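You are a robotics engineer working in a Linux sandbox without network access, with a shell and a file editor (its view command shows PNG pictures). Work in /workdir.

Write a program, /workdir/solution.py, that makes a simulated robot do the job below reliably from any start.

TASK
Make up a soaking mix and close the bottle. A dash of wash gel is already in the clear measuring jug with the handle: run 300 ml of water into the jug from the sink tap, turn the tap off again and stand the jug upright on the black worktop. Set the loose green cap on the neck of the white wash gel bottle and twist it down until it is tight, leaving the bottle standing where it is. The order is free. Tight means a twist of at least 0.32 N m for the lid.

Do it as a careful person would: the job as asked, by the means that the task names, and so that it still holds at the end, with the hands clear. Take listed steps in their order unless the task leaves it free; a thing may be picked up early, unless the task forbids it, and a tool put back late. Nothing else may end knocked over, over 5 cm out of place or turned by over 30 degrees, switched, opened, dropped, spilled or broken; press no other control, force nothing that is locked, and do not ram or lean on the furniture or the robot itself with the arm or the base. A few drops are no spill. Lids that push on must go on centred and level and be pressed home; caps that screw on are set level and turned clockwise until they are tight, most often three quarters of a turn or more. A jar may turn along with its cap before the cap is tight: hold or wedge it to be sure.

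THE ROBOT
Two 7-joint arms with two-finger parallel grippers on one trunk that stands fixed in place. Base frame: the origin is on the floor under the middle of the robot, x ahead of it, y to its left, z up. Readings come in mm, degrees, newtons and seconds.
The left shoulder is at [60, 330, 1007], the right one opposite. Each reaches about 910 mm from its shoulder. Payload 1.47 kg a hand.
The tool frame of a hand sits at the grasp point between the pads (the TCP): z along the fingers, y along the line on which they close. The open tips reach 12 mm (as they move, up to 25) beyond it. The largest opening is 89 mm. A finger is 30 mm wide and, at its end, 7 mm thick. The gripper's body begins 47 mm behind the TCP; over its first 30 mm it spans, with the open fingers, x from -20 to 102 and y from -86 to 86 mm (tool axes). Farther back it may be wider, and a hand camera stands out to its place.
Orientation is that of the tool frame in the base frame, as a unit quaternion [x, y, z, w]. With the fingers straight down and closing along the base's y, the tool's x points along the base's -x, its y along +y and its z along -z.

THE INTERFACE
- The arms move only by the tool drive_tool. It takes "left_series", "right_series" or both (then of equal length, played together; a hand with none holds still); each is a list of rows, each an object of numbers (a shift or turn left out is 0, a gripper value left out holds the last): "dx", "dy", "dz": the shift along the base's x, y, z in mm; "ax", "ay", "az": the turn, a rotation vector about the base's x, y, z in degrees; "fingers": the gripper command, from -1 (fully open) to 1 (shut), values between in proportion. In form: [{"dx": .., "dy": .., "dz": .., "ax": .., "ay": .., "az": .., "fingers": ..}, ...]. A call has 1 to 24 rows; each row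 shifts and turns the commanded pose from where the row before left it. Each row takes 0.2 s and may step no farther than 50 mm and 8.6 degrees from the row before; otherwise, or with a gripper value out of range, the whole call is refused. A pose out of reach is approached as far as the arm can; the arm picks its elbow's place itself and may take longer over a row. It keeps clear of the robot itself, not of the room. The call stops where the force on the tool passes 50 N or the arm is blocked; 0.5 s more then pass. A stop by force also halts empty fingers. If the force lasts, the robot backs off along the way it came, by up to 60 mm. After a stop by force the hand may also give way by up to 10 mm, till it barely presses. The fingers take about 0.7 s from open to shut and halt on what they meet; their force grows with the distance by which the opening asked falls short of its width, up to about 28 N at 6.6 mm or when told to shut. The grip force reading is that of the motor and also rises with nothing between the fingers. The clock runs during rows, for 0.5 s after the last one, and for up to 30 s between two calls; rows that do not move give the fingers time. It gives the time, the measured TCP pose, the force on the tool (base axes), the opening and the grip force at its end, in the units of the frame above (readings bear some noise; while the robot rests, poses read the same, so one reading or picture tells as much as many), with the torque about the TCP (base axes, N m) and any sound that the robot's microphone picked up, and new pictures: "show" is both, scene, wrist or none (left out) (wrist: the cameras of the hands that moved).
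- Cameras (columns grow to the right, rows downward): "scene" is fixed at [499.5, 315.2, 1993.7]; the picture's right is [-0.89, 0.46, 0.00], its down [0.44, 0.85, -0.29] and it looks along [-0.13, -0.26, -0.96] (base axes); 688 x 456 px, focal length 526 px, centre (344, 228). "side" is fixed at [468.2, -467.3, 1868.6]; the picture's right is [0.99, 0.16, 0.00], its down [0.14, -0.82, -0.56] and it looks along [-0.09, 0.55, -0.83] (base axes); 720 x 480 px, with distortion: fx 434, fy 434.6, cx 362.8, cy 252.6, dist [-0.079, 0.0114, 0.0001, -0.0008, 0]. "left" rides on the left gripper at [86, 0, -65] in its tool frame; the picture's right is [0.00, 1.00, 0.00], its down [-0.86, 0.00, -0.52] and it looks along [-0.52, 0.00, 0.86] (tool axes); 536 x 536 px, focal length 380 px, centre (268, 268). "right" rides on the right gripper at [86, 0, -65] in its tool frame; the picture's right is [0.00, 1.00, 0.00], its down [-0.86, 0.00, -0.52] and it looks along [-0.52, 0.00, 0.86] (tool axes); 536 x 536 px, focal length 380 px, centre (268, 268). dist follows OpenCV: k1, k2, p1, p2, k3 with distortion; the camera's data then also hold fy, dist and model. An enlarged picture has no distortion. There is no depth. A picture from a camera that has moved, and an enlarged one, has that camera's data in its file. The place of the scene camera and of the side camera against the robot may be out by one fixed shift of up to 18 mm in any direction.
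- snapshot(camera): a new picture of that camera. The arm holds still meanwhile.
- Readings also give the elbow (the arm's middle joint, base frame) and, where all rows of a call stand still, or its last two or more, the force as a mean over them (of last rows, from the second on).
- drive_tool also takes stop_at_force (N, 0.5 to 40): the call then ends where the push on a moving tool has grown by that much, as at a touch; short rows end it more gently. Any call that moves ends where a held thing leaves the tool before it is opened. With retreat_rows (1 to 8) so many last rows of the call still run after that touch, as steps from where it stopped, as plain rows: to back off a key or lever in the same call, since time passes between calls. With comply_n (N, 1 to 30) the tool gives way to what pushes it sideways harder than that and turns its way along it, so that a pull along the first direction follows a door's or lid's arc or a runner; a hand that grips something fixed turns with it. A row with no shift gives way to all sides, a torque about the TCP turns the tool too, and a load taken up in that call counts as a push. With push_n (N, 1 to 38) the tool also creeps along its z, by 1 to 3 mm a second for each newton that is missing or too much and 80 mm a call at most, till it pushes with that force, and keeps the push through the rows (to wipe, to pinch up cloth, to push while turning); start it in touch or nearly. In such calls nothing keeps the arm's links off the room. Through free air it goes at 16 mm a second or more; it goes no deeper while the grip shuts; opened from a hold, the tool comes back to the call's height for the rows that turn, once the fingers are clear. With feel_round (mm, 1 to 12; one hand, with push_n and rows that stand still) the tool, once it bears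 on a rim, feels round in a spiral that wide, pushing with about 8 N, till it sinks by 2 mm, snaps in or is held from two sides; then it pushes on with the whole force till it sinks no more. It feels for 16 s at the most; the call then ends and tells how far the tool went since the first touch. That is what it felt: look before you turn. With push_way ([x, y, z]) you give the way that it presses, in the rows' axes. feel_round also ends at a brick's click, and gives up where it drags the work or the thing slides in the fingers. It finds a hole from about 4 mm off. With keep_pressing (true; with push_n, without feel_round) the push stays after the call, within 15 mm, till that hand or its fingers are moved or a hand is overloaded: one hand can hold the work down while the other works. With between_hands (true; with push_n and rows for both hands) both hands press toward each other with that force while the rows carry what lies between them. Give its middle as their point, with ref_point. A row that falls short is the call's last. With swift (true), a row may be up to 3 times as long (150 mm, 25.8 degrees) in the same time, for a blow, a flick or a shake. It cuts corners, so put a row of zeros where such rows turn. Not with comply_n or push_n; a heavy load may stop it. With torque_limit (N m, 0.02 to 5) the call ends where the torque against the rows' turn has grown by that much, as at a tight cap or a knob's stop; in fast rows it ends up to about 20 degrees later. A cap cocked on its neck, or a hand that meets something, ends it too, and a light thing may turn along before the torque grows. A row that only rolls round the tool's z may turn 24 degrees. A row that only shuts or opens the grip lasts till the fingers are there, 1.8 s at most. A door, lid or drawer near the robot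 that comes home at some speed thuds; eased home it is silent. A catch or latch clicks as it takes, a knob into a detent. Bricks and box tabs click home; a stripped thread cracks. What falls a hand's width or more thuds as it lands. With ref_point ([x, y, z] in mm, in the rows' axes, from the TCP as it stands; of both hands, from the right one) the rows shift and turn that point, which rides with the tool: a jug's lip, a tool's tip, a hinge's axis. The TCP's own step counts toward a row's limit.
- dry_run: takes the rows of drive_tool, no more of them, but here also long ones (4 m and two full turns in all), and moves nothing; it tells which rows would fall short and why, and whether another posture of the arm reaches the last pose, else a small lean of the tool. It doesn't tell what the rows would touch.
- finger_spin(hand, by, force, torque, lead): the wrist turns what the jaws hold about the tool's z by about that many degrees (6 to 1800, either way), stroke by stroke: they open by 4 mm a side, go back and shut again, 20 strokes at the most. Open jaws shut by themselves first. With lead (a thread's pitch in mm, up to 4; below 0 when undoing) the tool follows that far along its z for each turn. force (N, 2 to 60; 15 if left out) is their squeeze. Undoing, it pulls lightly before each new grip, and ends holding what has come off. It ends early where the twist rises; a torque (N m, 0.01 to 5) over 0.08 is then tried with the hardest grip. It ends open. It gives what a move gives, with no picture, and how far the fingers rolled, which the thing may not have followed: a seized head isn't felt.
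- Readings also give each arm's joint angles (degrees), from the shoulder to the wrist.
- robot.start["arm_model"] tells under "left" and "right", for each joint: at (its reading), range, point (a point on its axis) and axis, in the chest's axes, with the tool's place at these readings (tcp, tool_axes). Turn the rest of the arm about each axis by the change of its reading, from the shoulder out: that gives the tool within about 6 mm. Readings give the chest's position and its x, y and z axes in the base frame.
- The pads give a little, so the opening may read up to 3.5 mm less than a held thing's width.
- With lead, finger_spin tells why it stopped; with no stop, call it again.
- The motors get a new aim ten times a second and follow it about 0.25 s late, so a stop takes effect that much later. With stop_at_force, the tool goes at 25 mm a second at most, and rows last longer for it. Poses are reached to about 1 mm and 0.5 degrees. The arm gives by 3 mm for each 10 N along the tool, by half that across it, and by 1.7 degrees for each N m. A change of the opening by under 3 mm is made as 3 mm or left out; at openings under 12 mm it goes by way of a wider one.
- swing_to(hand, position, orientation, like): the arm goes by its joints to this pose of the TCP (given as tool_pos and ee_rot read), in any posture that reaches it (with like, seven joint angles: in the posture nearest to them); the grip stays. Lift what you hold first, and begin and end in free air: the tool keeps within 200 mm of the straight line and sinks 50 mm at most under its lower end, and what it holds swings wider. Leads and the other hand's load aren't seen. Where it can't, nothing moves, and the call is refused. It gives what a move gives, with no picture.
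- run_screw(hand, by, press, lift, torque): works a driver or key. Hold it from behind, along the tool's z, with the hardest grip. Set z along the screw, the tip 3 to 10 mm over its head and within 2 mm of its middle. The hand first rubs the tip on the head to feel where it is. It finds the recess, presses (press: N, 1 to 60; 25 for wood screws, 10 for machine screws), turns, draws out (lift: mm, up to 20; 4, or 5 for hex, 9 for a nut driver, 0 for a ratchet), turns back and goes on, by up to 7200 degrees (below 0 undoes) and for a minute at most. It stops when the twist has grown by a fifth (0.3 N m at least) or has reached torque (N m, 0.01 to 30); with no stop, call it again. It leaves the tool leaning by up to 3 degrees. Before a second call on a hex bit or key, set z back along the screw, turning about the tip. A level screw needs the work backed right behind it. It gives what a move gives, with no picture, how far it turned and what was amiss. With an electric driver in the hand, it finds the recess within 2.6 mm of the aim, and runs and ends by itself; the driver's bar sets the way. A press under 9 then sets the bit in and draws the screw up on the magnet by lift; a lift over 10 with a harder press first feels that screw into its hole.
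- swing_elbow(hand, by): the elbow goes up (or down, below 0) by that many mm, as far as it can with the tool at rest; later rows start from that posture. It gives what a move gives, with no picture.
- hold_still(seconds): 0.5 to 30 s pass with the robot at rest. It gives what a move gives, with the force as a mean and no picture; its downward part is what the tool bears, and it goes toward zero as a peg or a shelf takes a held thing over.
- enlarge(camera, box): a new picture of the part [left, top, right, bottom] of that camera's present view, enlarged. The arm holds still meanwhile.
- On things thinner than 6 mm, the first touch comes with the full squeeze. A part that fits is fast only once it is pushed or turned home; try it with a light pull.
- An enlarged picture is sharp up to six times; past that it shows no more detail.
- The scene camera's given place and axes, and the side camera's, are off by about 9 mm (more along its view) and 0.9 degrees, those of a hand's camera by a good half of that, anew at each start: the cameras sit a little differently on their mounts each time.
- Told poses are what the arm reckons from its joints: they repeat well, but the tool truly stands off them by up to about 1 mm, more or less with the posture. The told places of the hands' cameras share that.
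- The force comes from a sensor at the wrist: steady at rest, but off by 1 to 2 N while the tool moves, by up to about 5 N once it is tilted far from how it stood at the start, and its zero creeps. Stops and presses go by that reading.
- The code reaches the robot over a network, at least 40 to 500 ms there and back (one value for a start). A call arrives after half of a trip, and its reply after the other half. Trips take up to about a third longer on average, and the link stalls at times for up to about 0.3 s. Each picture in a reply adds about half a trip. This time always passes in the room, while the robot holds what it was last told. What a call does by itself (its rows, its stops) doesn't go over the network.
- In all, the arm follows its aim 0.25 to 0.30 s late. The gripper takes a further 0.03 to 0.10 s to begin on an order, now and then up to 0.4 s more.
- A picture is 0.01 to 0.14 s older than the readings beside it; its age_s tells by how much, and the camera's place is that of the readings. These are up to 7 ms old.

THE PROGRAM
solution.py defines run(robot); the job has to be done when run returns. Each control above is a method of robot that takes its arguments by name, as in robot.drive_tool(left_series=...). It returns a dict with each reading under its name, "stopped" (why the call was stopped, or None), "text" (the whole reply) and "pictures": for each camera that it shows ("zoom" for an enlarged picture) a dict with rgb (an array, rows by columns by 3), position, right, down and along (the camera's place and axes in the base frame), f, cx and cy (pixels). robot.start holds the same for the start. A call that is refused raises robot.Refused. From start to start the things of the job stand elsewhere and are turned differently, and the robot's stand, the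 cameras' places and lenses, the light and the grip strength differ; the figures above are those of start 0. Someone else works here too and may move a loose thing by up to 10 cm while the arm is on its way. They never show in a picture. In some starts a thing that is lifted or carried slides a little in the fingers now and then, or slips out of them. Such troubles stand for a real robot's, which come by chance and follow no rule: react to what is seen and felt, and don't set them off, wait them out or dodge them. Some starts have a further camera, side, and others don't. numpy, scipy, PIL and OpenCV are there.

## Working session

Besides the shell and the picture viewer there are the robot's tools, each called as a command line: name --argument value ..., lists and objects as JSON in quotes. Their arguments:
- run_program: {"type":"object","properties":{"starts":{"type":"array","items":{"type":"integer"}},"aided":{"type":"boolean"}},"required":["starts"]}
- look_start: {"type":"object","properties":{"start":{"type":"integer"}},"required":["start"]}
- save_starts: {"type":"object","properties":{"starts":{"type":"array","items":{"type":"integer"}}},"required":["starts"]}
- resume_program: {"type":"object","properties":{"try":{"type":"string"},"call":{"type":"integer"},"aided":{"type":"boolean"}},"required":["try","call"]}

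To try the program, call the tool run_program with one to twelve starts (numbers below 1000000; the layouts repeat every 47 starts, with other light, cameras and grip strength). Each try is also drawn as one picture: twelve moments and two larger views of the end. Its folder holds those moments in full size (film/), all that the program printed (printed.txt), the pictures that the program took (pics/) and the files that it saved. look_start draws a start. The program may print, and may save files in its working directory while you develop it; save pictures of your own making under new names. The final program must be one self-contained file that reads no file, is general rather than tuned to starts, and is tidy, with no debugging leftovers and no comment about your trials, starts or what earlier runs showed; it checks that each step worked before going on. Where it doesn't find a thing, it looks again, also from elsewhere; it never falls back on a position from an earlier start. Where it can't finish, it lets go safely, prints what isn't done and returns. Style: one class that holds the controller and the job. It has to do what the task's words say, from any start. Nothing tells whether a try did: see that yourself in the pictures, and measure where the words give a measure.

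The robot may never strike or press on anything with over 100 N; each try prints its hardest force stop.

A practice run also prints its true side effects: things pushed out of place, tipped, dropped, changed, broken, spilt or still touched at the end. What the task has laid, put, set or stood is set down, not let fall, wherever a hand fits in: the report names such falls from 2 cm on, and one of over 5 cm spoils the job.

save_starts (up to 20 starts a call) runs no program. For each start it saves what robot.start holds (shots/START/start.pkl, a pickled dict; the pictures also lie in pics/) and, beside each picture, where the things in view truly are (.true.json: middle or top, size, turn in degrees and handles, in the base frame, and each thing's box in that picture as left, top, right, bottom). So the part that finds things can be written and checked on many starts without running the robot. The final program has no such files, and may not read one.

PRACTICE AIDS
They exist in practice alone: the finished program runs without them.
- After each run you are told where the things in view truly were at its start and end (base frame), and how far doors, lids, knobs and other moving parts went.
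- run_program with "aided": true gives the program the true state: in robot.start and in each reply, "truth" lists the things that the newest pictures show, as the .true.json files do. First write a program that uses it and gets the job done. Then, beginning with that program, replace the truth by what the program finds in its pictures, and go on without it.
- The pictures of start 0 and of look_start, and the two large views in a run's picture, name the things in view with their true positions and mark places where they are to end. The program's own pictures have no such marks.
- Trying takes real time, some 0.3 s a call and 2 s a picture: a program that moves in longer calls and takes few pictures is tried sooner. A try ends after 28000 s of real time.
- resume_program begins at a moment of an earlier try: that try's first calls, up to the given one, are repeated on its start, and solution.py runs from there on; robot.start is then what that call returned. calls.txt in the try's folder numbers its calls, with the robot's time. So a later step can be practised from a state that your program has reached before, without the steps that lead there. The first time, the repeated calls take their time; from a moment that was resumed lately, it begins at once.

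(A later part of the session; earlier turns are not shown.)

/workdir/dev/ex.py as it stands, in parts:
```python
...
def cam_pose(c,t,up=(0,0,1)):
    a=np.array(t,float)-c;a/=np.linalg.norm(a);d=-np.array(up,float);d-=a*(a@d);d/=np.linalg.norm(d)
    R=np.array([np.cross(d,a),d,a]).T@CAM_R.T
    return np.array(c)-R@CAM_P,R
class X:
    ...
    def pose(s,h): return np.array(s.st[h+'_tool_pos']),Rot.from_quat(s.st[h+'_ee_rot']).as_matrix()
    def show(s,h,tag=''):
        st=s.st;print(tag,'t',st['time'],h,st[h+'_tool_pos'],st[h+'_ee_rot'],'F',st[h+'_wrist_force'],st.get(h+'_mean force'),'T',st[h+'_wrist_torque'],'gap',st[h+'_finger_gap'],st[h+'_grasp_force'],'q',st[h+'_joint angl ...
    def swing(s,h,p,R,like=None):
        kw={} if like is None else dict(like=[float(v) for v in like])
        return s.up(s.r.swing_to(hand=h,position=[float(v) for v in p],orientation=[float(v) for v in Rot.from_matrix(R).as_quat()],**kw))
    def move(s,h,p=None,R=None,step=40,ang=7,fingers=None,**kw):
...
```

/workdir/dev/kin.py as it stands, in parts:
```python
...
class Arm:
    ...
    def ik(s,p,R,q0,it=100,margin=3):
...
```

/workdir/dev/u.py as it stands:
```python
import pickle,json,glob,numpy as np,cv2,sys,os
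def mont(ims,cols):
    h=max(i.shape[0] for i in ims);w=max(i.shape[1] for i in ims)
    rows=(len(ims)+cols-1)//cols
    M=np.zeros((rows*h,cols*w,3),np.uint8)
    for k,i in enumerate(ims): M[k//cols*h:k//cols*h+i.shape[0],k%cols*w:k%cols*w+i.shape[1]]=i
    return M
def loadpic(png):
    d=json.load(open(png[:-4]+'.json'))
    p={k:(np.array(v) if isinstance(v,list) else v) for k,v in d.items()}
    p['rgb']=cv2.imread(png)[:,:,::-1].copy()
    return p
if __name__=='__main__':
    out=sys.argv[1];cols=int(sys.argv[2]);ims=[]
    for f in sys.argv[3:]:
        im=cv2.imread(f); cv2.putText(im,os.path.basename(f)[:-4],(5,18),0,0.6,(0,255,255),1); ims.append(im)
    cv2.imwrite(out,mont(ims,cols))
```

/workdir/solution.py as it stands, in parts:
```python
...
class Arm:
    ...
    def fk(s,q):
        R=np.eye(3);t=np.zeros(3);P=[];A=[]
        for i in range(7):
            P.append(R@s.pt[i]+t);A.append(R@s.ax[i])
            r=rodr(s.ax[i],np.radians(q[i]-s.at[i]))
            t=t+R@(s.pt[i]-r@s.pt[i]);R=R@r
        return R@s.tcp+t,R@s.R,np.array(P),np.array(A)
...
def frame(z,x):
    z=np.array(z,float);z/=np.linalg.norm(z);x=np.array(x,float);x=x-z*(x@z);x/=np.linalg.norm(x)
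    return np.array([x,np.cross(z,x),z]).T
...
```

resume_program --try "runs/005_start1" --call 12 --aided true

```text
start 1: the program ran to its end; ended at 70 s after 48 calls; force stops 0; side effects: detergent bottle/cap is still touched; picture: runs/009_start1/film.png
truly, at the start (base frame, mm): measuring jug middle [577.0, 69.0, 985.0], turned -10.0 degrees; black worktop top [630.0, 650.0, 920.0], turned -90.0 degrees; wash gel bottle middle [588.0, 476.0, 1019.0], turned 172.0 degrees
truly, at the end (base frame, mm): measuring jug middle [577.0, 69.0, 985.0], turned -10.0 degrees; wash gel bottle middle [586.0, 475.0, 1019.0], turned 173.0 degrees; lid middle [586.0, 472.0, 1132.0], turned -90.0 degrees; dosing cup middle [830.0, 200.0, 955.0], turned -90.0 degrees
truly, parts that move: tumble dryer programme dial turns from -144 (shut) to 144 (open) degrees: 0 at the start, 0 to 0 on the way, 0 at the end; tumble dryer delay key slides from 0 (shut) to 3 (open) mm: -0 at the start, -0 to -0 on the way, -0 at the end; tumble dryer level key slides from 0 (shut) to 3 (open) mm: -0 at the start, -0 to -0 on the way, -0 at the end; tumble dryer power key slides from 0 (shut) to 3 (open) mm: -0 at the start, -0 to -0 on the way, -0 at the end; tumble dryer time key slides from 0 (shut) to 3 (open) mm: -0 at the start, -0 to -0 on the way, -0 at the end; tumble dryer buzzer key slides from 0 (shut) to 3 (open) mm: -0 at the start, -0 to -0 on the way, -0 at the end; tumble dryer start key slides from 0 (shut) to 3 (open) mm: -0 at the start, -0 to -0 on the way, -0 at the end
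 asked; the commanded pose now lies on the row's line, as far along as the tool got
(-3, 0) [586.0, 476.0, 1019.0] [ 582.9  476.6 1150. ] [ 582.7  476.2 1144.1] [-0.5, 0.2, 0.6]
       [('wash gel bottle', [586.0, 476.0, 1019.0], 172.0, 0), ('lid', [582.0, 477.0, 1126.0], -90.0, 0)]
STOPPED stopped in row 11 (left hand): the force on the tool changed by as much as was asked; the commanded pose now lies on the row's line, as far along as the tool got
(0, 1) [586.0, 476.0, 1019.0] [ 585.6  477.  1149.6] [ 585.7  476.6 1134.7] [-0.7, 0.1, 0.2]
       [('wash gel bottle', [586.0, 477.0, 1019.0], 173.0, 0), ('lid', [586.0, 477.0, 1117.0], -90.0, 0)]
STOPPED stopped in row 6 (left hand): the force on the tool changed by as much as was asked; the commanded pose now lies on the row's line, as far along as the tool got
(0, 2) [586.0, 477.0, 1019.0] [ 586.2  478.8 1149.5] [ 586.4  479.7 1144.2] [-0.3, -0.1, 0.3]
       [('wash gel bottle', [586.0, 477.0, 1019.0], 173.0, 0), ('lid', [586.0, 480.0, 1126.0], -90.0, 0)]
STOPPED stopped in row 6 (left hand): the force on the tool changed by as much as was asked; the commanded pose now lies on the row's line, as far along as the tool got
(0, 3) [586.0, 477.0, 1019.0] [ 585.8  480.2 1150.2] [ 586.3  480.5 1144.1] [-0.3, 0.1, 0.2]
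       [('wash gel bottle', [586.0, 477.0, 1019.0], 173.0, 0), ('lid', [586.0, 481.0, 1126.0], -90.0, 0)]
STOPPED stopped in row 12 (left hand): the force on the tool changed by as much as was asked; the commanded pose now lies on the row's line, as far along as the tool got
(0, -1) [586.0, 477.0, 1019.0] [ 585.9  476.5 1150.5] [ 586.1  475.6 1134.7] [-0.1, -0.2, -0.2]
       [('wash gel bottle', [586.0, 476.0, 1019.0], 173.0, 0), ('lid', [586.0, 476.0, 1117.0], -90.0, 0)]
STOPPED stopped in row 7 (left hand): the force on the tool changed by as much as was asked; the commanded pose now lies on the row's line, as far along as the tool got
(0, -2) [586.0, 475.0, 1019.0] [ 585.8  473.2 1150.9] [ 585.8  472.8 1144.1] [-0.5, 0.1, 0.5]
       [('wash gel bottle', [586.0, 475.0, 1019.0], 173.0, 0), ('lid', [586.0, 473.0, 1126.0], -90.0, 0)]
STOPPED stopped in row 6 (left hand): the force on the tool changed by as much as was asked; the commanded pose now lies on the row's line, as far along as the tool got
(0, -3) [586.0, 475.0, 1019.0] [ 586.5  471.6 1149.6] [ 585.7  471.7 1144.2] [-0.4, 0.0, 0.4]
       [('wash gel bottle', [586.0, 475.0, 1019.0], 173.0, 0), ('lid', [585.0, 472.0, 1126.0], -90.0, 0)]
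```

```bash
cd /workdir; d=$(ls -d runs/* | tail -1); echo $d; grep -v STOP $d/printed.txt | cut -c1-200 | head -12
```

```text
runs/009_start1
(1, 0) [588.0, 476.0, 1019.0] [ 589.6  475.8 1149.5] [ 589.5  475.4 1144.3] [-0.1, -0.1, 0.4]
       [('wash gel bottle', [588.0, 476.0, 1019.0], 172.0, 0), ('lid', [589.0, 476.0, 1126.0], -90.0, 0)]
(2, 0) [588.0, 476.0, 1019.0] [ 590.7  476.1 1149.3] [ 590.4  476.  1144.3] [0.0, 0.0, 0.3]
       [('wash gel bottle', [588.0, 476.0, 1019.0], 172.0, 0), ('lid', [590.0, 476.0, 1126.0], -90.0, 0)]
(3, 0) [588.0, 476.0, 1019.0] [ 591.3  475.8 1149. ] [ 591.   475.2 1144.5] [-0.1, -0.2, 0.2]
       [('wash gel bottle', [588.0, 476.0, 1019.0], 172.0, 0), ('lid', [591.0, 476.0, 1126.0], -90.0, 0)]
(-1, 0) [588.0, 476.0, 1019.0] [ 586.9  475.9 1150. ] [ 587.2  475.8 1135. ] [-0.3, 0.2, 0.3]
       [('wash gel bottle', [587.0, 476.0, 1019.0], 172.0, 0), ('lid', [587.0, 476.0, 1116.0], -90.0, 0)]
(-2, 0) [586.0, 476.0, 1019.0] [ 584.3  476.4 1150.6] [ 584.3  476.7 1144.3] [-0.3, 0.3, 0.4]
       [('wash gel bottle', [586.0, 476.0, 1019.0], 172.0, 0), ('lid', [584.0, 477.0, 1126.0], -90.0, 0)]
(-3, 0) [586.0, 476.0, 1019.0] [ 582.9  476.6 1150. ] [ 582.7  476.2 1144.1] [-0.5, 0.2, 0.6]
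       [('wash gel bottle', [586.0, 476.0, 1019.0], 172.0, 0), ('lid', [582.0, 477.0, 1126.0], -90.0, 0)]
```

```bash
cd /workdir; cat > /tmp/t.py <<'E'
import json
def best_ik(arm,p,R,q0):
    best=None;d=p-arm.pt[0];az=np.degrees(np.arctan2(d[1],d[0]))*arm.ax[0][2]
    for q7 in(-130,0,130):
        q,ok=arm.ik(p,R,[az,0,0,80,0,80,q7],margin=8)
        if not ok: continue
        c=abs(q[6])*.3+abs(q[4])*.5+abs(q[2])*.5
        if best is None or c<best[0]: best=(c,q)
    return None if best is None else best[1]
def run(robot):
    x=X(robot);L='left';Rt='right'
    A={h:Arm(robot.start['arm_model'][h],np.array(robot.start['chest position'])) for h in(L,Rt)}
    log=[]
    def look(h,c,t,up):
        p,R=cam_pose(np.array(c,float),t,up)
        q=best_ik(A[h],p,R,x.st[h+'_joint angles'])
        if q is None: print('no ik',c);return
        try: x.swing(h,p,R,q)
        except robot.Refused as e: print('ref',c,e);return
        x.show(h)
        r=robot.snapshot(camera=h);log.append(dict(hand=h,pos=x.st[h+'_tool_pos'],rot=x.st[h+'_ee_rot'],gap=x.st[h+'_finger_gap'],truth=r['truth']))
    x.move(Rt,(300,-330,1320))
    look(Rt,(470,-280,1430),(620,-250,920),(1,0,0))
    look(Rt,(560,-400,1400),(700,-240,920),(1,0.3,0))
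    look(Rt,(380,-380,1330),(680,-240,1020),(1,0.2,0))
    x.move(L,x.pose(L)[0]*[1,1,0]+[0,0,1320])
    look(L,(430,110,1420),(470,70,920),(1,-.3,0))
    look(L,(590,130,1390),(660,90,920),(1,-.3,0))
    look(L,(600,370,1390),(670,390,920),(1,0,0))
    look(L,(430,370,1420),(470,390,920),(1,0,0))
    json.dump(log,open('log.json','w'))
E
cat dev/kin.py dev/ex.py /tmp/t.py > solution.py
```

```text
(no output)
```

run_program --starts '[2]' --aided true

```text
start 2: the program ran to its end; ended at 28 s after 15 calls; force stops 0; side effects: none; picture: runs/010_start2/film.png
truly, at the start (base frame, mm): measuring jug middle [519.0, 112.0, 985.0], turned -168.0 degrees; black worktop top [630.0, 650.0, 920.0], turned -90.0 degrees; wash gel bottle middle [578.0, 263.0, 1019.0], turned 19.0 degrees; lid middle [570.0, 350.0, 928.0], turned -90.0 degrees
truly, at the end (base frame, mm): measuring jug middle [519.0, 112.0, 985.0], turned -168.0 degrees; black worktop top [630.0, 650.0, 920.0], turned -90.0 degrees; wash gel bottle middle [578.0, 263.0, 1019.0], turned 19.0 degrees; lid middle [570.0, 350.0, 928.0], turned -90.0 degrees; sink tap middle [774.0, -283.0, 997.0], turned to -0.0 degrees (shut 0.0, open 50.0)
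truly, parts that move: sink tap turns from 0 (shut) to 50 (open) degrees: -0 at the start, -0 to -0 on the way, -0 at the end
 t 7.7 right [459.9, -273.2, 1323.3] [0.915, -0.013, 0.403, -0.027] F [1.2, 0.6, -0.6] None T [-0.05, 0.04, -0.06] gap 88.9 0.0 q [104.8, -21.5, -51.8, 69.8, 130.9, -83.6, -141.3] 
 t 12.3 right [550.1, -377.8, 1295.1] [0.893, 0.082, 0.41, -0.166] F [1.6, 0.6, -1.1] None T [0.01, 0.02, 0.03] gap 88.9 0.0 q [29.4, -27.2, -34.0, 106.7, 15.8, 52.2, -23.0] 
 t 16.6 right [416.7, -347.7, 1233.5] [0.783, 0.001, 0.601, -0.159] F [1.6, 0.8, -1.6] None T [0.04, -0.2, -0.06] gap 88.9 0.1 q [-26.4, -39.8, -12.4, 137.8, -107.9, -48.9, 104.8] 
ref (430, 110, 1420) it found no way there; nothing moved
 t 22.9 left [566.8, 132.4, 1284.7] [0.929, -0.129, 0.341, 0.07] F [0.7, 0.7, 0.2] None T [-0.11, 0.11, -0.17] gap 88.9 0.0 q [21.9, -11.2, 0.0, 94.4, -1.9, 56.1, 6.5] 
 t 25.0 left [574.3, 376.4, 1284.5] [0.941, -0.009, 0.338, -0.02] F [0.6, 0.2, 0.2] None T [-0.03, 0.1, -0.07] gap 88.9 0.1 q [-4.4, -15.6, -1.2, 97.9, 1.8, 58.1, -7.2] 
 t 27.1 left [397.6, 373.5, 1317.8] [0.951, -0.006, 0.309, -0.019] F [0.6, 0.0, 0.5] None T [-0.01, 0.12, -0.06] gap 88.9 0.0 q [-4.9, -40.3, -2.2, 106.7, 0.9, 77.5, -7.8]
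```

```bash
cd /workdir; d=$(ls -d runs/* | tail -1); echo $d; ls $d; python3 dev/u.py /tmp/a.png 4 $(ls $d/pics/*.png | grep -v 000_);python3 -c "
import cv2;a=cv2.imread('/tmp/a.png');cv2.imwrite('/tmp/a.png',cv2.resize(a,None,fx=.8,fy=.8,interpolation=cv2.INTER_AREA))"
```

```text
runs/010_start2
calls.txt
film
film.png
log.json
pics
printed.txt
solution.py
```

View /tmp/a.png

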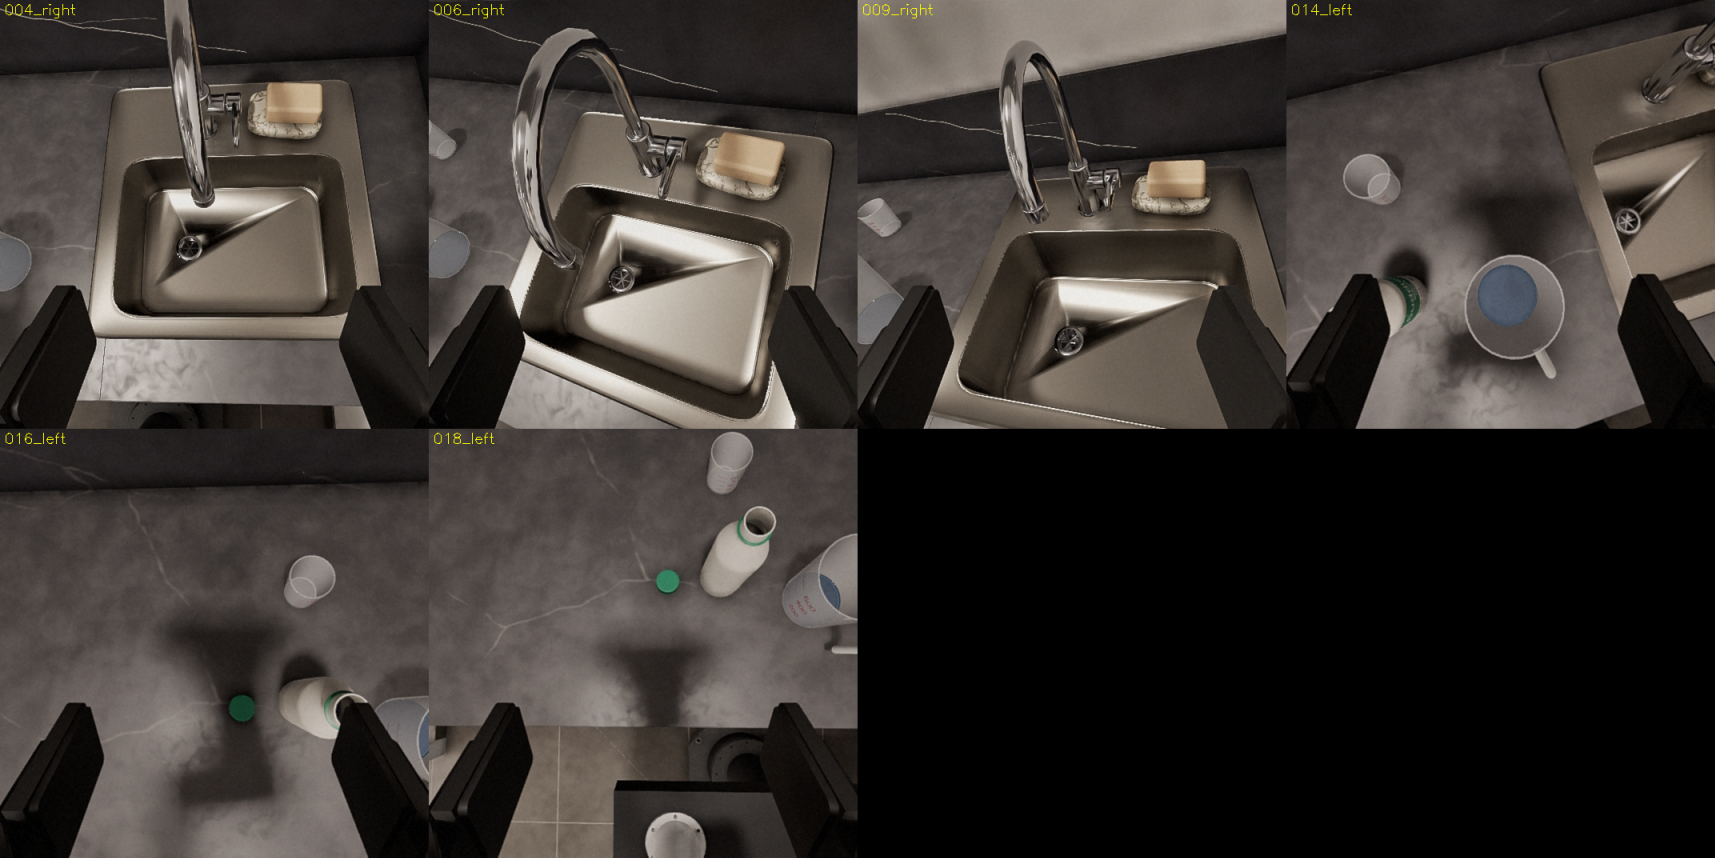

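```bash
cd /workdir; python3 - <<'E'
exec(open('solution.py').read())
import pickle
np.set_printoptions(precision=1,suppress=True)
s=pickle.load(open('shots/2/start.pkl','rb'))
A={h:Arm(s['arm_model'][h],np.array(s['chest position'])) for h in('left','right')}
for h,c,t,up in[('right',(470,-280,1430),(620,-250,920),(1,0,0)),('right',(560,-400,1400),(700,-240,920),(1,0.3,0)),('right',(380,-380,1330),(680,-240,1020),(1,0.2,0)),('left',(430,110,1420),(470,70,920),(1,-.3,0))]:
    p,R=cam_pose(np.array(c,float),t,up);print(p,best_ik(A[h],p,R,None))
q0=np.array(s['left_joint angles']);q1=best_ik(A[h],p,R,None)
for t in np.linspace(0,1,6): print(A[h].fk(q0+t*(q1-q0))[0])
E
cat runs/010_start2/calls.txt | head -5; python3 dev/u.py /tmp/a.png 3 $(ls runs/010_start2/film/*.png | sed -n '2,7p');python3 -c "
import cv2;a=cv2.imread('/tmp/a.png');cv2.imwrite('/tmp/a.png',cv2.resize(a,None,fx=.6,fy=.6,interpolation=cv2.INTER_AREA))"
```

```text
[ 459.8 -273.7 1322.9] [  6.4 -38.2   2.4 113.1  -3.3  57.7  10.9]
[ 549.8 -377.3 1295.1] [ 30.3 -27.6 -34.4 106.8  14.8  52.  -22. ]
[ 417.2 -347.8 1234.1] [ 10.4 -67.4 -12.6 158.7  25.3  14.6 -23.4]
[ 399.8  113.3 1316.6] [ 31.3 -30.3   3.9 101.5  -7.   72.9  19.5]
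[ 340.   194.2 1250.5]
[ 355.8  178.1 1258.9]
[ 370.   161.9 1270.3]
[ 382.1  145.8 1284.2]
[ 392.1  129.6 1299.9]
[ 399.8  113.3 1316.6]
1 2.2 s drive_tool
2 7.7 s swing_to
3 8.0 s snapshot
4 12.3 s swing_to
5 12.6 s snapshot
```

```bash
cd /workdir; mkdir -p src; cat > src/a_head.py <<'E'
"""Runs 300 ml of tap water into the measuring jug and screws the cap onto the wash gel bottle.

Lengths are in mm, angles in degrees, forces in N and torques in N m.
"""
import itertools

import cv2
import numpy as np
from scipy.ndimage import map_coordinates
from scipy.spatial.transform import Rotation

LEFT, RIGHT = "left", "right"
UP = np.array([0.0, 0.0, 1.0])
WORKTOP = 920.0

# The hand: its widest opening, and its camera's place and axes (right, down, along) in the tool frame.
OPEN = 88.8
CAMERA_PLACE = np.array([86.0, 0.0, -65.0])
CAMERA_AXES = np.array([[0.0, 1.0, 0.0], [-0.856, 0.0, -0.517], [-0.517, 0.0, 0.856]]).T


class Trouble(Exception):
    """A step could not be done."""


def unit(v):
    v = np.asarray(v, float)
    return v / np.maximum(np.linalg.norm(v, axis=-1, keepdims=True), 1e-9)


def heading(angle):
    """The level unit vector (or vectors) at this azimuth."""
    a = np.radians(angle)
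    return np.stack([np.cos(a), np.sin(a), np.zeros_like(a)], -1)


def azimuth(v):
    return float(np.degrees(np.arctan2(v[1], v[0])))


def turn(vector):
    """The rotation matrix of a rotation vector."""
    return cv2.Rodrigues(np.radians(np.asarray(vector, float)))[0]


def turn_between(start, end):
    """The rotation vector that takes one orientation to another."""
    return Rotation.from_matrix(end @ start.T).as_rotvec(degrees=True)


def axes_from(z, x):
    z = unit(z)
    x = unit(x - z * (x @ z))
    return np.array([x, np.cross(z, x), z]).T


def leaning(facing, tilt):
    """A tool that points down with its camera on the side `facing`, its tips swung that way by `tilt`."""
    a = np.radians(tilt)
    return axes_from(heading(facing) * np.sin(a) - UP * np.cos(a), heading(facing) * np.cos(a) + UP * np.sin(a))


def looking(eye, target, facing):
    """The tool pose that has its camera at `eye`, aimed at `target`, with the picture's top toward `facing`."""
    along = unit(np.subtract(target, eye))
    down = unit(along * (along @ heading(facing)) - heading(facing))
    axes = np.array([np.cross(down, along), down, along]).T @ CAMERA_AXES.T
    return np.asarray(eye, float) - axes @ CAMERA_PLACE, axes


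def tip_depth(gap):
    """How far the finger tips reach past the TCP at this opening."""
    return np.sqrt(55.0 ** 2 - (gap / 2 - 9) ** 2) - 30.2


def hand_balls(gap):
    """Balls (x, y, z, radius) in the tool frame that cover the hand at this opening."""
    tip = tip_depth(gap)
    balls = [(93, 0, -82, 22), (62, 0, -106, 13), (-45, 0, -102, 25), (0, 0, -170, 52), (0, 0, -215, 46),
             (0, 0, -252, 46)]
    for side in (-1, 1):
        for x in (-10, 10):
            balls.append((x, side * (gap / 2 + 3.5), tip - 6, 6))
            balls += [(x, side * (gap / 2 + 6.5), tip - back, 7.5) for back in (19, 31, 43)]
        balls += [(0, side * (gap / 2 + 12), tip - 56, 15), (0, side * (42 + 0.38 * gap), -46 - 0.25 * gap, 13),
                  (0, side * 30, -70, 29), (0, side * 26, -100, 34), (0, side * 20, -128, 40)]
    return np.array(balls + [(0, 0, -70, 28)], float)


def glide(start, end, step=35.0, swivel=7.0, long_way=False):
    """The poses from one pose to another: straight, with the tool's z swung and rolled evenly."""
    (p0, a0), (p1, a1) = start, end
    normal = np.cross(a0[:, 2], a1[:, 2])
    swing = unit(normal) * np.degrees(np.arctan2(np.linalg.norm(normal), a0[:, 2] @ a1[:, 2]))
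    roll = azimuth((turn(swing) @ a0).T @ a1[:, 0])
    if long_way:
        roll -= np.copysign(360.0, roll)
    n = int(max(np.linalg.norm(p1 - p0) / step, np.hypot(np.linalg.norm(swing), roll) / swivel)) + 1
    return [(p0 + (p1 - p0) * t, turn(swing * t) @ a0 @ turn(UP * roll * t)) for t in np.arange(1, n + 1) / n]
E
cat > src/c_ctrl.py <<'E'


class SoakingMix:
    """The controller of both arms, and the job."""

    def __init__(self, robot):
        self.robot = robot
        self.state = robot.start
        chest, chest_axes = np.array(self.state["chest position"]), np.array(self.state["chest axes"])
        self.arms = {hand: dict(at=np.array(m["at"]), limits=np.array(m["range"]).T,
                                points=chest + np.array(m["point"]) @ chest_axes,
                                axes=unit(np.array(m["axis"]) @ chest_axes),
                                tcp=chest + np.array(m["tcp"]) @ chest_axes,
                                tool=(np.array(m["tool_axes"]) @ chest_axes).T)
                     for hand, m in robot.start["arm_model"].items()}

    # ---- Readings and plain moves

    def reading(self, hand, name):
        return np.array(self.state[f"{hand}_{name}"], float)

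    def pose(self, hand):
        return self.reading(hand, "tool_pos"), Rotation.from_quat(self.reading(hand, "ee_rot")).as_matrix()

    def gap(self, hand):
        return float(self.reading(hand, "finger_gap"))

    def drive(self, hand, rows, **options):
        """Plays rows of any number. Returns why they were stopped, or None."""
        for first in range(0, len(rows), 24):
            self.state = self.robot.drive_tool(**{f"{hand}_series": rows[first:first + 24]}, **options)
            if self.state["stopped"]:
                break
        return self.state["stopped"]

    @staticmethod
    def row(shift=(0, 0, 0), rotation=(0, 0, 0)):
        return dict(zip(("dx", "dy", "dz", "ax", "ay", "az"), map(float, (*shift, *rotation))))

    def follow(self, hand, poses, **options):
        """Goes through these poses and lets the arm settle. Returns why it was stopped, or None."""
        poses = [self.pose(hand)] + list(poses)
        rows = [self.row(p1 - p0, turn_between(a0, a1)) for (p0, a0), (p1, a1) in zip(poses, poses[1:])]
        stopped = self.drive(hand, rows, **options)
        self.rest()
        return stopped

    def rest(self, seconds=0.5):
        self.state = self.robot.hold_still(seconds=seconds)

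    def set_fingers(self, hand, gap):
        self.drive(hand, [dict(fingers=float(np.clip(1 - 2 * gap / OPEN, -1, 1)))])

    # ---- Kinematics

    def forward(self, hand, joints):
        """The tool's place and axes, and each joint's point and axis, at these joint angles."""
        arm = self.arms[hand]
        rotation, shift, points, axes = np.eye(3), np.zeros(3), [], []
        for point, axis, angle in zip(arm["points"], arm["axes"], joints - arm["at"]):
            points.append(rotation @ point + shift)
            axes.append(rotation @ axis)
            rotation = rotation @ turn(axis * angle)
            shift = points[-1] - rotation @ point
        return rotation @ arm["tcp"] + shift, rotation @ arm["tool"], np.array(points), np.array(axes)

    def inverse(self, hand, pose, joints):
        """Joint angles near these that reach the pose, well inside their ranges, or None."""
        low, high = self.arms[hand]["limits"] + [[8], [-8]]
        low[3] = ELBOW_STRAIGHT
        for _ in range(30):
            place, tool, points, axes = self.forward(hand, joints)
            miss = np.r_[(pose[0] - place) / 300, cv2.Rodrigues(pose[1] @ tool.T)[0].ravel()]
            if np.abs(miss).max() < 2e-3:
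                return joints
            jacobian = np.r_[np.cross(axes, place - points).T / 300, axes.T]
            if joints[3] <= low[3] and (np.linalg.pinv(jacobian) @ miss)[3] < 0:
                jacobian[:, 3] = 0
            step = np.degrees(jacobian.T @ np.linalg.solve(jacobian @ jacobian.T + 5e-4 * np.eye(6), miss))
            joints = np.clip(joints + step * min(1, 20 / np.abs(step).max()), low, high)
        return None

    def track(self, hand, poses, joints):
        """The joint angles along these poses, or None where the arm cannot follow them smoothly."""
        found = []
        for pose in poses:
            found.append(self.inverse(hand, pose, joints))
            if found[-1] is None or np.abs(found[-1] - joints).max() > 35:
                return None
            joints = found[-1]
        return found
E
cat > /tmp/t.py <<'E'

ELBOW_STRAIGHT=30
import json
def run(robot):
    j=SoakingMix(robot);log=[]
    def look(h,eye,t,facing):
        goal=looking(eye,t,facing)
        for lw in(False,True):
            poses=glide(j.pose(h),goal,long_way=lw);q=j.track(h,poses,j.reading(h,'joint angles'))
            if q is not None: break
        else:
            print('no way',eye);return
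        s=j.follow(h,poses)
        print(h,s,np.round(j.pose(h)[0]-goal[0],1),np.round(q[-1]),j.reading(h,'joint angles'))
        r=robot.snapshot(camera=h);log.append(dict(hand=h,pos=j.state[h+'_tool_pos'],rot=j.state[h+'_ee_rot'],gap=j.gap(h),truth=r['truth']))
    for h,p in((RIGHT,(380,-330,1320)),(LEFT,(380,300,1320))):
        j.follow(h,glide(j.pose(h),(np.array(p,float),j.pose(h)[1])))
    look(RIGHT,(470,-260,1430),(600,-230,920),0)
    look(RIGHT,(560,-400,1420),(690,-240,920),15)
    look(LEFT,(420,380,1420),(450,390,920),0)
    look(LEFT,(580,390,1390),(630,400,920),0)
    look(LEFT,(580,130,1390),(630,100,920),-20)
    look(LEFT,(420,110,1420),(450,80,920),-20)
    json.dump(log,open('log.json','w'))
E
cat src/a_head.py src/c_ctrl.py /tmp/t.py > solution.py
```

```text
(no output)
```

run_program --starts '[0,1,3,4,6,8,11,14,17,18]' --aided true

```text
start 0: the program ran to its end; ended at 24 s after 17 calls; force stops 0; side effects: none; picture: runs/011_start0/film.png
truly, at the start (base frame, mm): measuring jug middle [523.0, 69.0, 985.0], turned 83.0 degrees; black worktop top [580.0, 650.0, 920.0], turned -90.0 degrees; wash gel bottle middle [402.0, 340.0, 1019.0], turned 64.0 degrees
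truly, at the end (base frame, mm): measuring jug middle [523.0, 69.0, 985.0], turned 83.0 degrees; black worktop top [580.0, 650.0, 920.0], turned -90.0 degrees; wash gel bottle middle [402.0, 340.0, 1019.0], turned 64.0 degrees; dosing cup middle [563.0, 200.0, 955.0], turned -90.0 degrees; navy iron plug middle [700.0, 210.0, 1606.0], turned -20.0 degrees
no way (470, -260, 1430)
no way (560, -400, 1420)
left None [-0.5 -1.  -0.7] [ -1. -41.  -5. 106.  -1.  81.  -7.] [ -2.6 -41.   -4.6 106.    0.   80.2  -7.4]
left None [-0.7 -0.2  1.3] [ -1. -18.  -6.  98.   2.  63.  -8.] [ -1.2 -17.4  -6.   97.    2.   63.7  -8.2]
left None [ 0.1 -0.7 -0.1] [  9. -12.  10.  93.   4.  61.  -1.] [  9.5 -12.2   9.9  93.3   3.5  60.5  -0.3]
left None [ 0.6 -0.5 -1.1] [ 12. -33.  14. 101.   6.  75.   7.] [ 12.4 -33.   13.6 101.6   5.6  74.7   7.3]

start 1: the program ran to its end; ended at 25 s after 17 calls; force stops 0; side effects: none; picture: runs/011_start1/film.png
truly, at the start (base frame, mm): measuring jug middle [577.0, 69.0, 985.0], turned -10.0 degrees; black worktop top [630.0, 650.0, 920.0], turned -90.0 degrees; wash gel bottle middle [588.0, 476.0, 1019.0], turned 172.0 degrees
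truly, at the end (base frame, mm): measuring jug middle [577.0, 69.0, 985.0], turned -10.0 degrees; wash gel bottle middle [588.0, 476.0, 1019.0], turned 172.0 degrees
no way (470, -260, 1430)
no way (560, -400, 1420)
left None [-0.4 -0.4 -0.4] [ 23. -43. -15. 105. -16.  83.   6.] [ 23.3 -43.8 -14.4 105.4 -16.6  82.6   6.1]
left None [-0.5 -0.4  0.1] [ 29. -21. -28.  98. -12.  64.   1.] [ 27.3 -20.1 -26.8  97.  -10.4  64.3   0.3]
left None [-0.   1.  -0.6] [ 38. -12. -14.  93.  -5.  61.   5.] [ 38.3 -12.8 -14.   93.9  -5.2  60.1   5.2]
left None [ 0.5 -1.1 -0.1] [ 40. -31.  -1. 101. -10.  76.  19.] [ 40.5 -30.9  -1.5 100.8  -9.9  75.9  18.8]

start 3: the program ran to its end; ended at 31 s after 17 calls; force stops 0; side effects: none; picture: runs/011_start3/film.png
truly, at the start (base frame, mm): measuring jug middle [508.0, 117.0, 985.0], turned 59.0 degrees; black worktop top [580.0, 700.0, 920.0], turned -90.0 degrees; wash gel bottle middle [625.0, 461.0, 1019.0], turned 72.0 degrees; lid middle [520.0, 400.0, 928.0], turned -90.0 degrees
truly, at the end (base frame, mm): measuring jug middle [508.0, 117.0, 985.0], turned 59.0 degrees; black worktop top [580.0, 700.0, 920.0], turned -90.0 degrees; wash gel bottle middle [625.0, 461.0, 1019.0], turned 72.0 degrees; navy iron cord middle [729.0, 104.0, 1609.0]
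no way (470, -260, 1430)
no way (560, -400, 1420)
left None [-0.6 -1.4 -0.7] [ 27. -44. -16. 105. -19.  84.   8.] [ 26.6 -44.4 -15.4 105.3 -18.8  83.4   8.1]
left None [0.3 0.3 0.1] [ 33. -22. -31.  97. -14.  64.   2.] [ 33.2 -21.6 -30.8  97.5 -13.5  63.8   2. ]
left None [-0.1  0.2  0.6] [ 44. -13. -19.  93.  -7.  61.   6.] [ 43.8 -12.5 -18.7  92.7  -6.2  61.4   6. ]
left None [ 0.2  0.1 -0.1] [ 45. -31.  -4. 101. -13.  76.  21.] [ 45.3 -31.4  -4.1 101.1 -12.9  76.1  20.8]

start 4: the program ran to its end; ended at 27 s after 17 calls; force stops 0; side effects: none; picture: runs/011_start4/film.png
truly, at the start (base frame, mm): measuring jug middle [579.0, 36.0, 985.0], turned 37.0 degrees; black worktop top [680.0, 600.0, 920.0], turned -90.0 degrees; wash gel bottle middle [508.0, 296.0, 1019.0], turned -175.0 degrees
truly, at the end (base frame, mm): measuring jug middle [579.0, 36.0, 985.0], turned 37.0 degrees; black worktop top [680.0, 600.0, 920.0], turned -90.0 degrees; wash gel bottle middle [508.0, 296.0, 1019.0], turned -175.0 degrees
no way (470, -260, 1430)
no way (560, -400, 1420)
left None [-0.5 -0.6 -0.6] [  2. -41.  -7. 105.  -3.  81.  -5.] [  1.7 -41.   -6.4 105.7  -2.6  80.6  -5.3]
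left None [-1.3 -0.6  0.7] [  4. -18. -10.  98.  -0.  63.  -7.] [  3.5 -18.   -9.5  97.5   0.2  63.3  -7. ]
left None [ 1.   1.5 -0. ] [ 14. -12.   6.  93.   2.  61.   0.] [ 13.7 -11.9   6.2  93.1   2.4  60.7   0.6]
left None [ 0.8 -1.3 -1. ] [ 16. -32.  12. 101.   3.  75.   9.] [ 16.2 -32.5  11.8 101.6   3.1  74.5   8.8]

start 6: the program ran to its end; ended at 25 s after 17 calls; force stops 0; side effects: none; picture: runs/011_start6/film.png
truly, at the start (base frame, mm): measuring jug middle [610.0, 103.0, 985.0], turned -96.0 degrees; black worktop top [630.0, 700.0, 920.0], turned -90.0 degrees; wash gel bottle middle [699.0, 413.0, 1019.0], turned 37.0 degrees; lid middle [570.0, 400.0, 928.0], turned -90.0 degrees
truly, at the end (base frame, mm): measuring jug middle [610.0, 103.0, 985.0], turned -96.0 degrees; black worktop top [630.0, 700.0, 920.0], turned -90.0 degrees; wash gel bottle middle [699.0, 413.0, 1019.0], turned 37.0 degrees
no way (470, -260, 1430)
no way (560, -400, 1420)
left None [-1.2  1.6 -0.7] [ 19. -43. -13. 105. -14.  82.   4.] [ 18.5 -43.1 -13.  105.5 -13.5  81.9   3.1]
left None [-0.7  0.3  1.5] [ 24. -20. -24.  98.  -9.  63.  -1.] [ 23.4 -19.5 -24.2  96.8  -8.2  64.2  -1.1]
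left None [ 0.8  0.7 -0.5] [ 34. -12. -11.  93.  -3.  61.   4.] [ 32.2 -12.4  -9.1  93.7  -3.2  60.    4. ]
left None [0.7 0.6 0.6] [ 34. -31.   2. 101.  -7.  75.  17.] [ 35.5 -31.2   1.2 101.   -7.6  75.5  16.8]

start 8: the program ran to its end; ended at 46 s after 24 calls; force stops 0; side effects: none; picture: runs/011_start8/film.png
truly, at the start (base frame, mm): measuring jug middle [448.0, 74.0, 985.0], turned 98.0 degrees; black worktop top [630.0, 650.0, 920.0], turned -90.0 degrees; wash gel bottle middle [580.0, 55.0, 1019.0], turned -131.0 degrees; lid middle [570.0, 350.0, 928.0], turned -90.0 degrees
truly, at the end (base frame, mm): measuring jug middle [448.0, 74.0, 985.0], turned 98.0 degrees; black worktop top [630.0, 650.0, 920.0], turned -90.0 degrees; wash gel bottle middle [580.0, 55.0, 1019.0], turned -131.0 degrees; sink tap middle [774.0, -283.0, 997.0], turned to -0.0 degrees (shut 0.0, open 50.0); laundry soap bar middle [805.0, -385.0, 969.0], turned -95.0 degrees
truly, parts that move: sink tap turns from 0 (shut) to 50 (open) degrees: -0 at the start, -0 to -0 on the way, -0 at the end
right None [ 0.5 -1.2 -0.9] [  2. -37.   7. 110.   0.  61.  11.] [  0.3 -37.2   7.7 110.8   1.4  60.6   9.7]
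right None [-0.5  1.2  0.1] [ 14. -22. -24. 100.  23.  59. -25.] [ 13.3 -21.9 -22.9 100.6  22.9  59.2 -24.5]
left None [-0.3 -0.8 -0.2] [ 22. -43. -14. 105. -16.  83.   5.] [ 22.2 -43.2 -14.1 104.9 -15.5  82.8   5.6]
left None [-0.5 -0.   0.1] [ 28. -21. -27.  98. -11.  64.   0.] [ 25.9 -20.3 -25.8  97.6  -9.9  63.6  -0.1]
left None [ 0.1  0.1 -0.6] [ 37. -12. -13.  93.  -4.  61.   5.] [ 36.9 -12.4 -12.9  93.4  -4.4  60.5   4.6]
left None [0.4 0.  0.4] [ 38. -31.  -0. 101.  -9.  76.  18.] [ 39.5 -31.1  -1.  101.   -9.6  75.7  18.4]

start 11: the program ran to its end; ended at 43 s after 24 calls; force stops 0; side effects: none; picture: runs/011_start11/film.png
truly, at the start (base frame, mm): measuring jug middle [636.0, 12.0, 985.0], turned 146.0 degrees; wash gel bottle middle [333.0, 4.0, 1019.0], turned 65.0 degrees; dosing cup middle [614.0, 150.0, 955.0], turned -90.0 degrees; lid middle [520.0, 300.0, 928.0], turned -90.0 degrees
truly, at the end (base frame, mm): measuring jug middle [636.0, 12.0, 985.0], turned 146.0 degrees; wash gel bottle middle [333.0, 4.0, 1019.0], turned 65.0 degrees; sink tap middle [724.0, -333.0, 997.0], turned to -0.0 degrees (shut 0.0, open 50.0); laundry soap bar middle [755.0, -435.0, 969.0], turned -95.0 degrees; dosing cup middle [614.0, 150.0, 955.0], turned -90.0 degrees; soap dish middle [755.0, -425.0, 935.0], turned -98.0 degrees; lid middle [520.0, 300.0, 928.0], turned -90.0 degrees
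truly, parts that move: sink tap turns from 0 (shut) to 50 (open) degrees: -0 at the start, -0 to -0 on the way, -0 at the end
right None [-0.6 -0.8 -0.7] [ 24. -37.  -5. 110. -16.  63.  22.] [ 23.6 -36.9  -4.5 110.4 -15.5  62.5  21.8]
right None [ 0.4 -0.3  0.7] [ 41. -29. -40. 101.   4.  56. -13.] [ 42.1 -29.6 -40.6 100.9   4.   56.4 -12. ]
left None [-0.6 -1.2 -0.8] [ -5. -40.  -4. 105.   2.  81.  -9.] [ -5.8 -40.7  -3.3 105.8   2.1  80.4  -8.9]
left None [-0.6  0.9  1.2] [ -5. -18.  -3.  98.   3.  63.  -9.] [ -4.6 -17.5  -3.4  97.3   3.   63.4  -9.1]
left None [ 1.3  0.4 -0.1] [  6. -12.  13.  93.   5.  61.  -1.] [  6.4 -12.1  12.1  93.1   4.9  60.7  -1.7]
left None [-0.2 -0.3 -0.1] [  9. -33.  15. 101.   7.  75.   6.] [  9.6 -33.4  15.1 101.4   7.1  75.1   6.2]

start 14: the program ran to its end; ended at 26 s after 17 calls; force stops 0; side effects: none; picture: runs/011_start14/film.png
truly, at the start (base frame, mm): measuring jug middle [688.0, -35.0, 985.0], turned -82.0 degrees; wash gel bottle middle [607.0, 131.0, 1019.0], turned 75.0 degrees
truly, at the end (base frame, mm): measuring jug middle [688.0, -35.0, 985.0], turned -82.0 degrees; wash gel bottle middle [607.0, 131.0, 1019.0], turned 75.0 degrees; navy iron plug middle [700.0, 160.0, 1606.0], turned -20.0 degrees; lid middle [520.0, 300.0, 928.0], turned -90.0 degrees
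no way (470, -260, 1430)
no way (560, -400, 1420)
left None [-0.6 -1.3 -0.6] [ -2. -41.  -5. 106.  -0.  81.  -7.] [ -3.3 -40.9  -4.3 105.9   0.4  80.3  -7.7]
left None [-0.7  0.9  1. ] [ -2. -18.  -6.  98.   2.  63.  -8.] [ -1.9 -17.7  -5.6  97.6   2.3  63.1  -8.5]
left None [-0.2 -0.8 -0.2] [  9. -12.  10.  93.   4.  61.  -1.] [  8.9 -12.   10.4  93.    3.8  61.   -0.2]
left None [ 1.8  0.6 -1.4] [ 12. -33.  14. 101.   6.  75.   7.] [ 11.8 -32.8  13.8 101.4   5.8  75.1   6.8]

start 17: the program ran to its end; ended at 34 s after 24 calls; force stops 0; side effects: none; picture: runs/011_start17/film.png
truly, at the start (base frame, mm): measuring jug middle [441.0, -11.0, 985.0], turned -11.0 degrees; black worktop top [630.0, 600.0, 920.0], turned -90.0 degrees; wash gel bottle middle [461.0, 306.0, 1019.0], turned 161.0 degrees; lid middle [570.0, 300.0, 928.0], turned -90.0 degrees; dosing cup middle [711.0, 150.0, 955.0], turned -90.0 degrees
truly, at the end (base frame, mm): measuring jug middle [441.0, -11.0, 985.0], turned -11.0 degrees; black worktop top [630.0, 600.0, 920.0], turned -90.0 degrees; wash gel bottle middle [461.0, 306.0, 1019.0], turned 161.0 degrees; sink tap middle [774.0, -333.0, 997.0], turned to -0.0 degrees (shut 0.0, open 50.0); laundry soap bar middle [805.0, -435.0, 969.0], turned -95.0 degrees
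truly, parts that move: sink tap turns from 0 (shut) to 50 (open) degrees: -0 at the start, -0 to -0 on the way, -0 at the end
right None [-0.1 -1.1 -0.5] [ 42. -38. -14. 109. -28.  67.  31.] [ 42.4 -38.3 -13.8 109.1 -28.4  67.   31. ]
right None [-0.8  1.5 -0.6] [ 60. -40. -47. 101. -15.  58.   0.] [ 60.8 -40.8 -47.  101.7 -17.   57.1   1.8]
left None [-0.4  1.5 -0.7] [  2. -41.  -7. 106.  -3.  81.  -5.] [  2.2 -41.1  -7.  105.8  -2.8  80.4  -5.3]
left None [-0.  -0.3  0. ] [  4. -18. -10.  98.  -0.  63.  -7.] [  3.9 -17.8  -9.8  97.5  -0.2  63.1  -6.4]
left None [-0.8  0.4 -0.5] [ 15. -12.   5.  93.   2.  61.   0.] [ 14.4 -12.3   5.7  93.7   2.3  60.4  -0.1]
left None [ 1.1 -0.1  0.4] [ 17. -32.  11. 101.   3.  75.   9.] [ 16.7 -32.3  11.2 101.3   3.4  74.7   8.9]

start 18: the program ran to its end; ended at 24 s after 17 calls; force stops 0; side effects: none; picture: runs/011_start18/film.png
truly, at the start (base frame, mm): measuring jug middle [723.0, 50.0, 985.0], turned 37.0 degrees; wash gel bottle middle [717.0, 407.0, 1019.0], turned 159.0 degrees; lid middle [570.0, 350.0, 928.0], turned -90.0 degrees; tumble dryer power key middle [354.0, 173.0, 808.0], slid to -0.0 (shut 0.0, open 3.0)
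truly, at the end (base frame, mm): measuring jug middle [723.0, 50.0, 985.0], turned 37.0 degrees; wash gel bottle middle [717.0, 407.0, 1019.0], turned 159.0 degrees
truly, parts that move: tumble dryer power key slides from 0 (shut) to 3 (open) mm: -0 at the start, -0 to -0 on the way, -0 at the end
no way (470, -260, 1430)
no way (560, -400, 1420)
left None [-1.3 -0.7 -0.4] [ 21. -43. -14. 105. -15.  83.   5.] [ 20.6 -43.3 -13.5 105.3 -14.7  82.5   4.9]
left None [ 0.4 -0.4  0.2] [ 26. -20. -26.  98. -10.  63.  -0.] [ 25.7 -20.1 -25.6  97.5  -9.9  63.4  -0.4]
left None [ 0.5  0.2 -0.5] [ 37. -12. -13.  93.  -4.  61.   5.] [ 34.6 -12.1 -11.1  93.   -3.4  60.9   4.1]
left None [0.4 0.6 0.8] [ 36. -31.   1. 101.  -8.  75.  17.] [ 3.820e+01 -3.130e+01 -1.000e-01  1.012e+02 -9.400e+00  7.540e+01
  1.840e+01]
```

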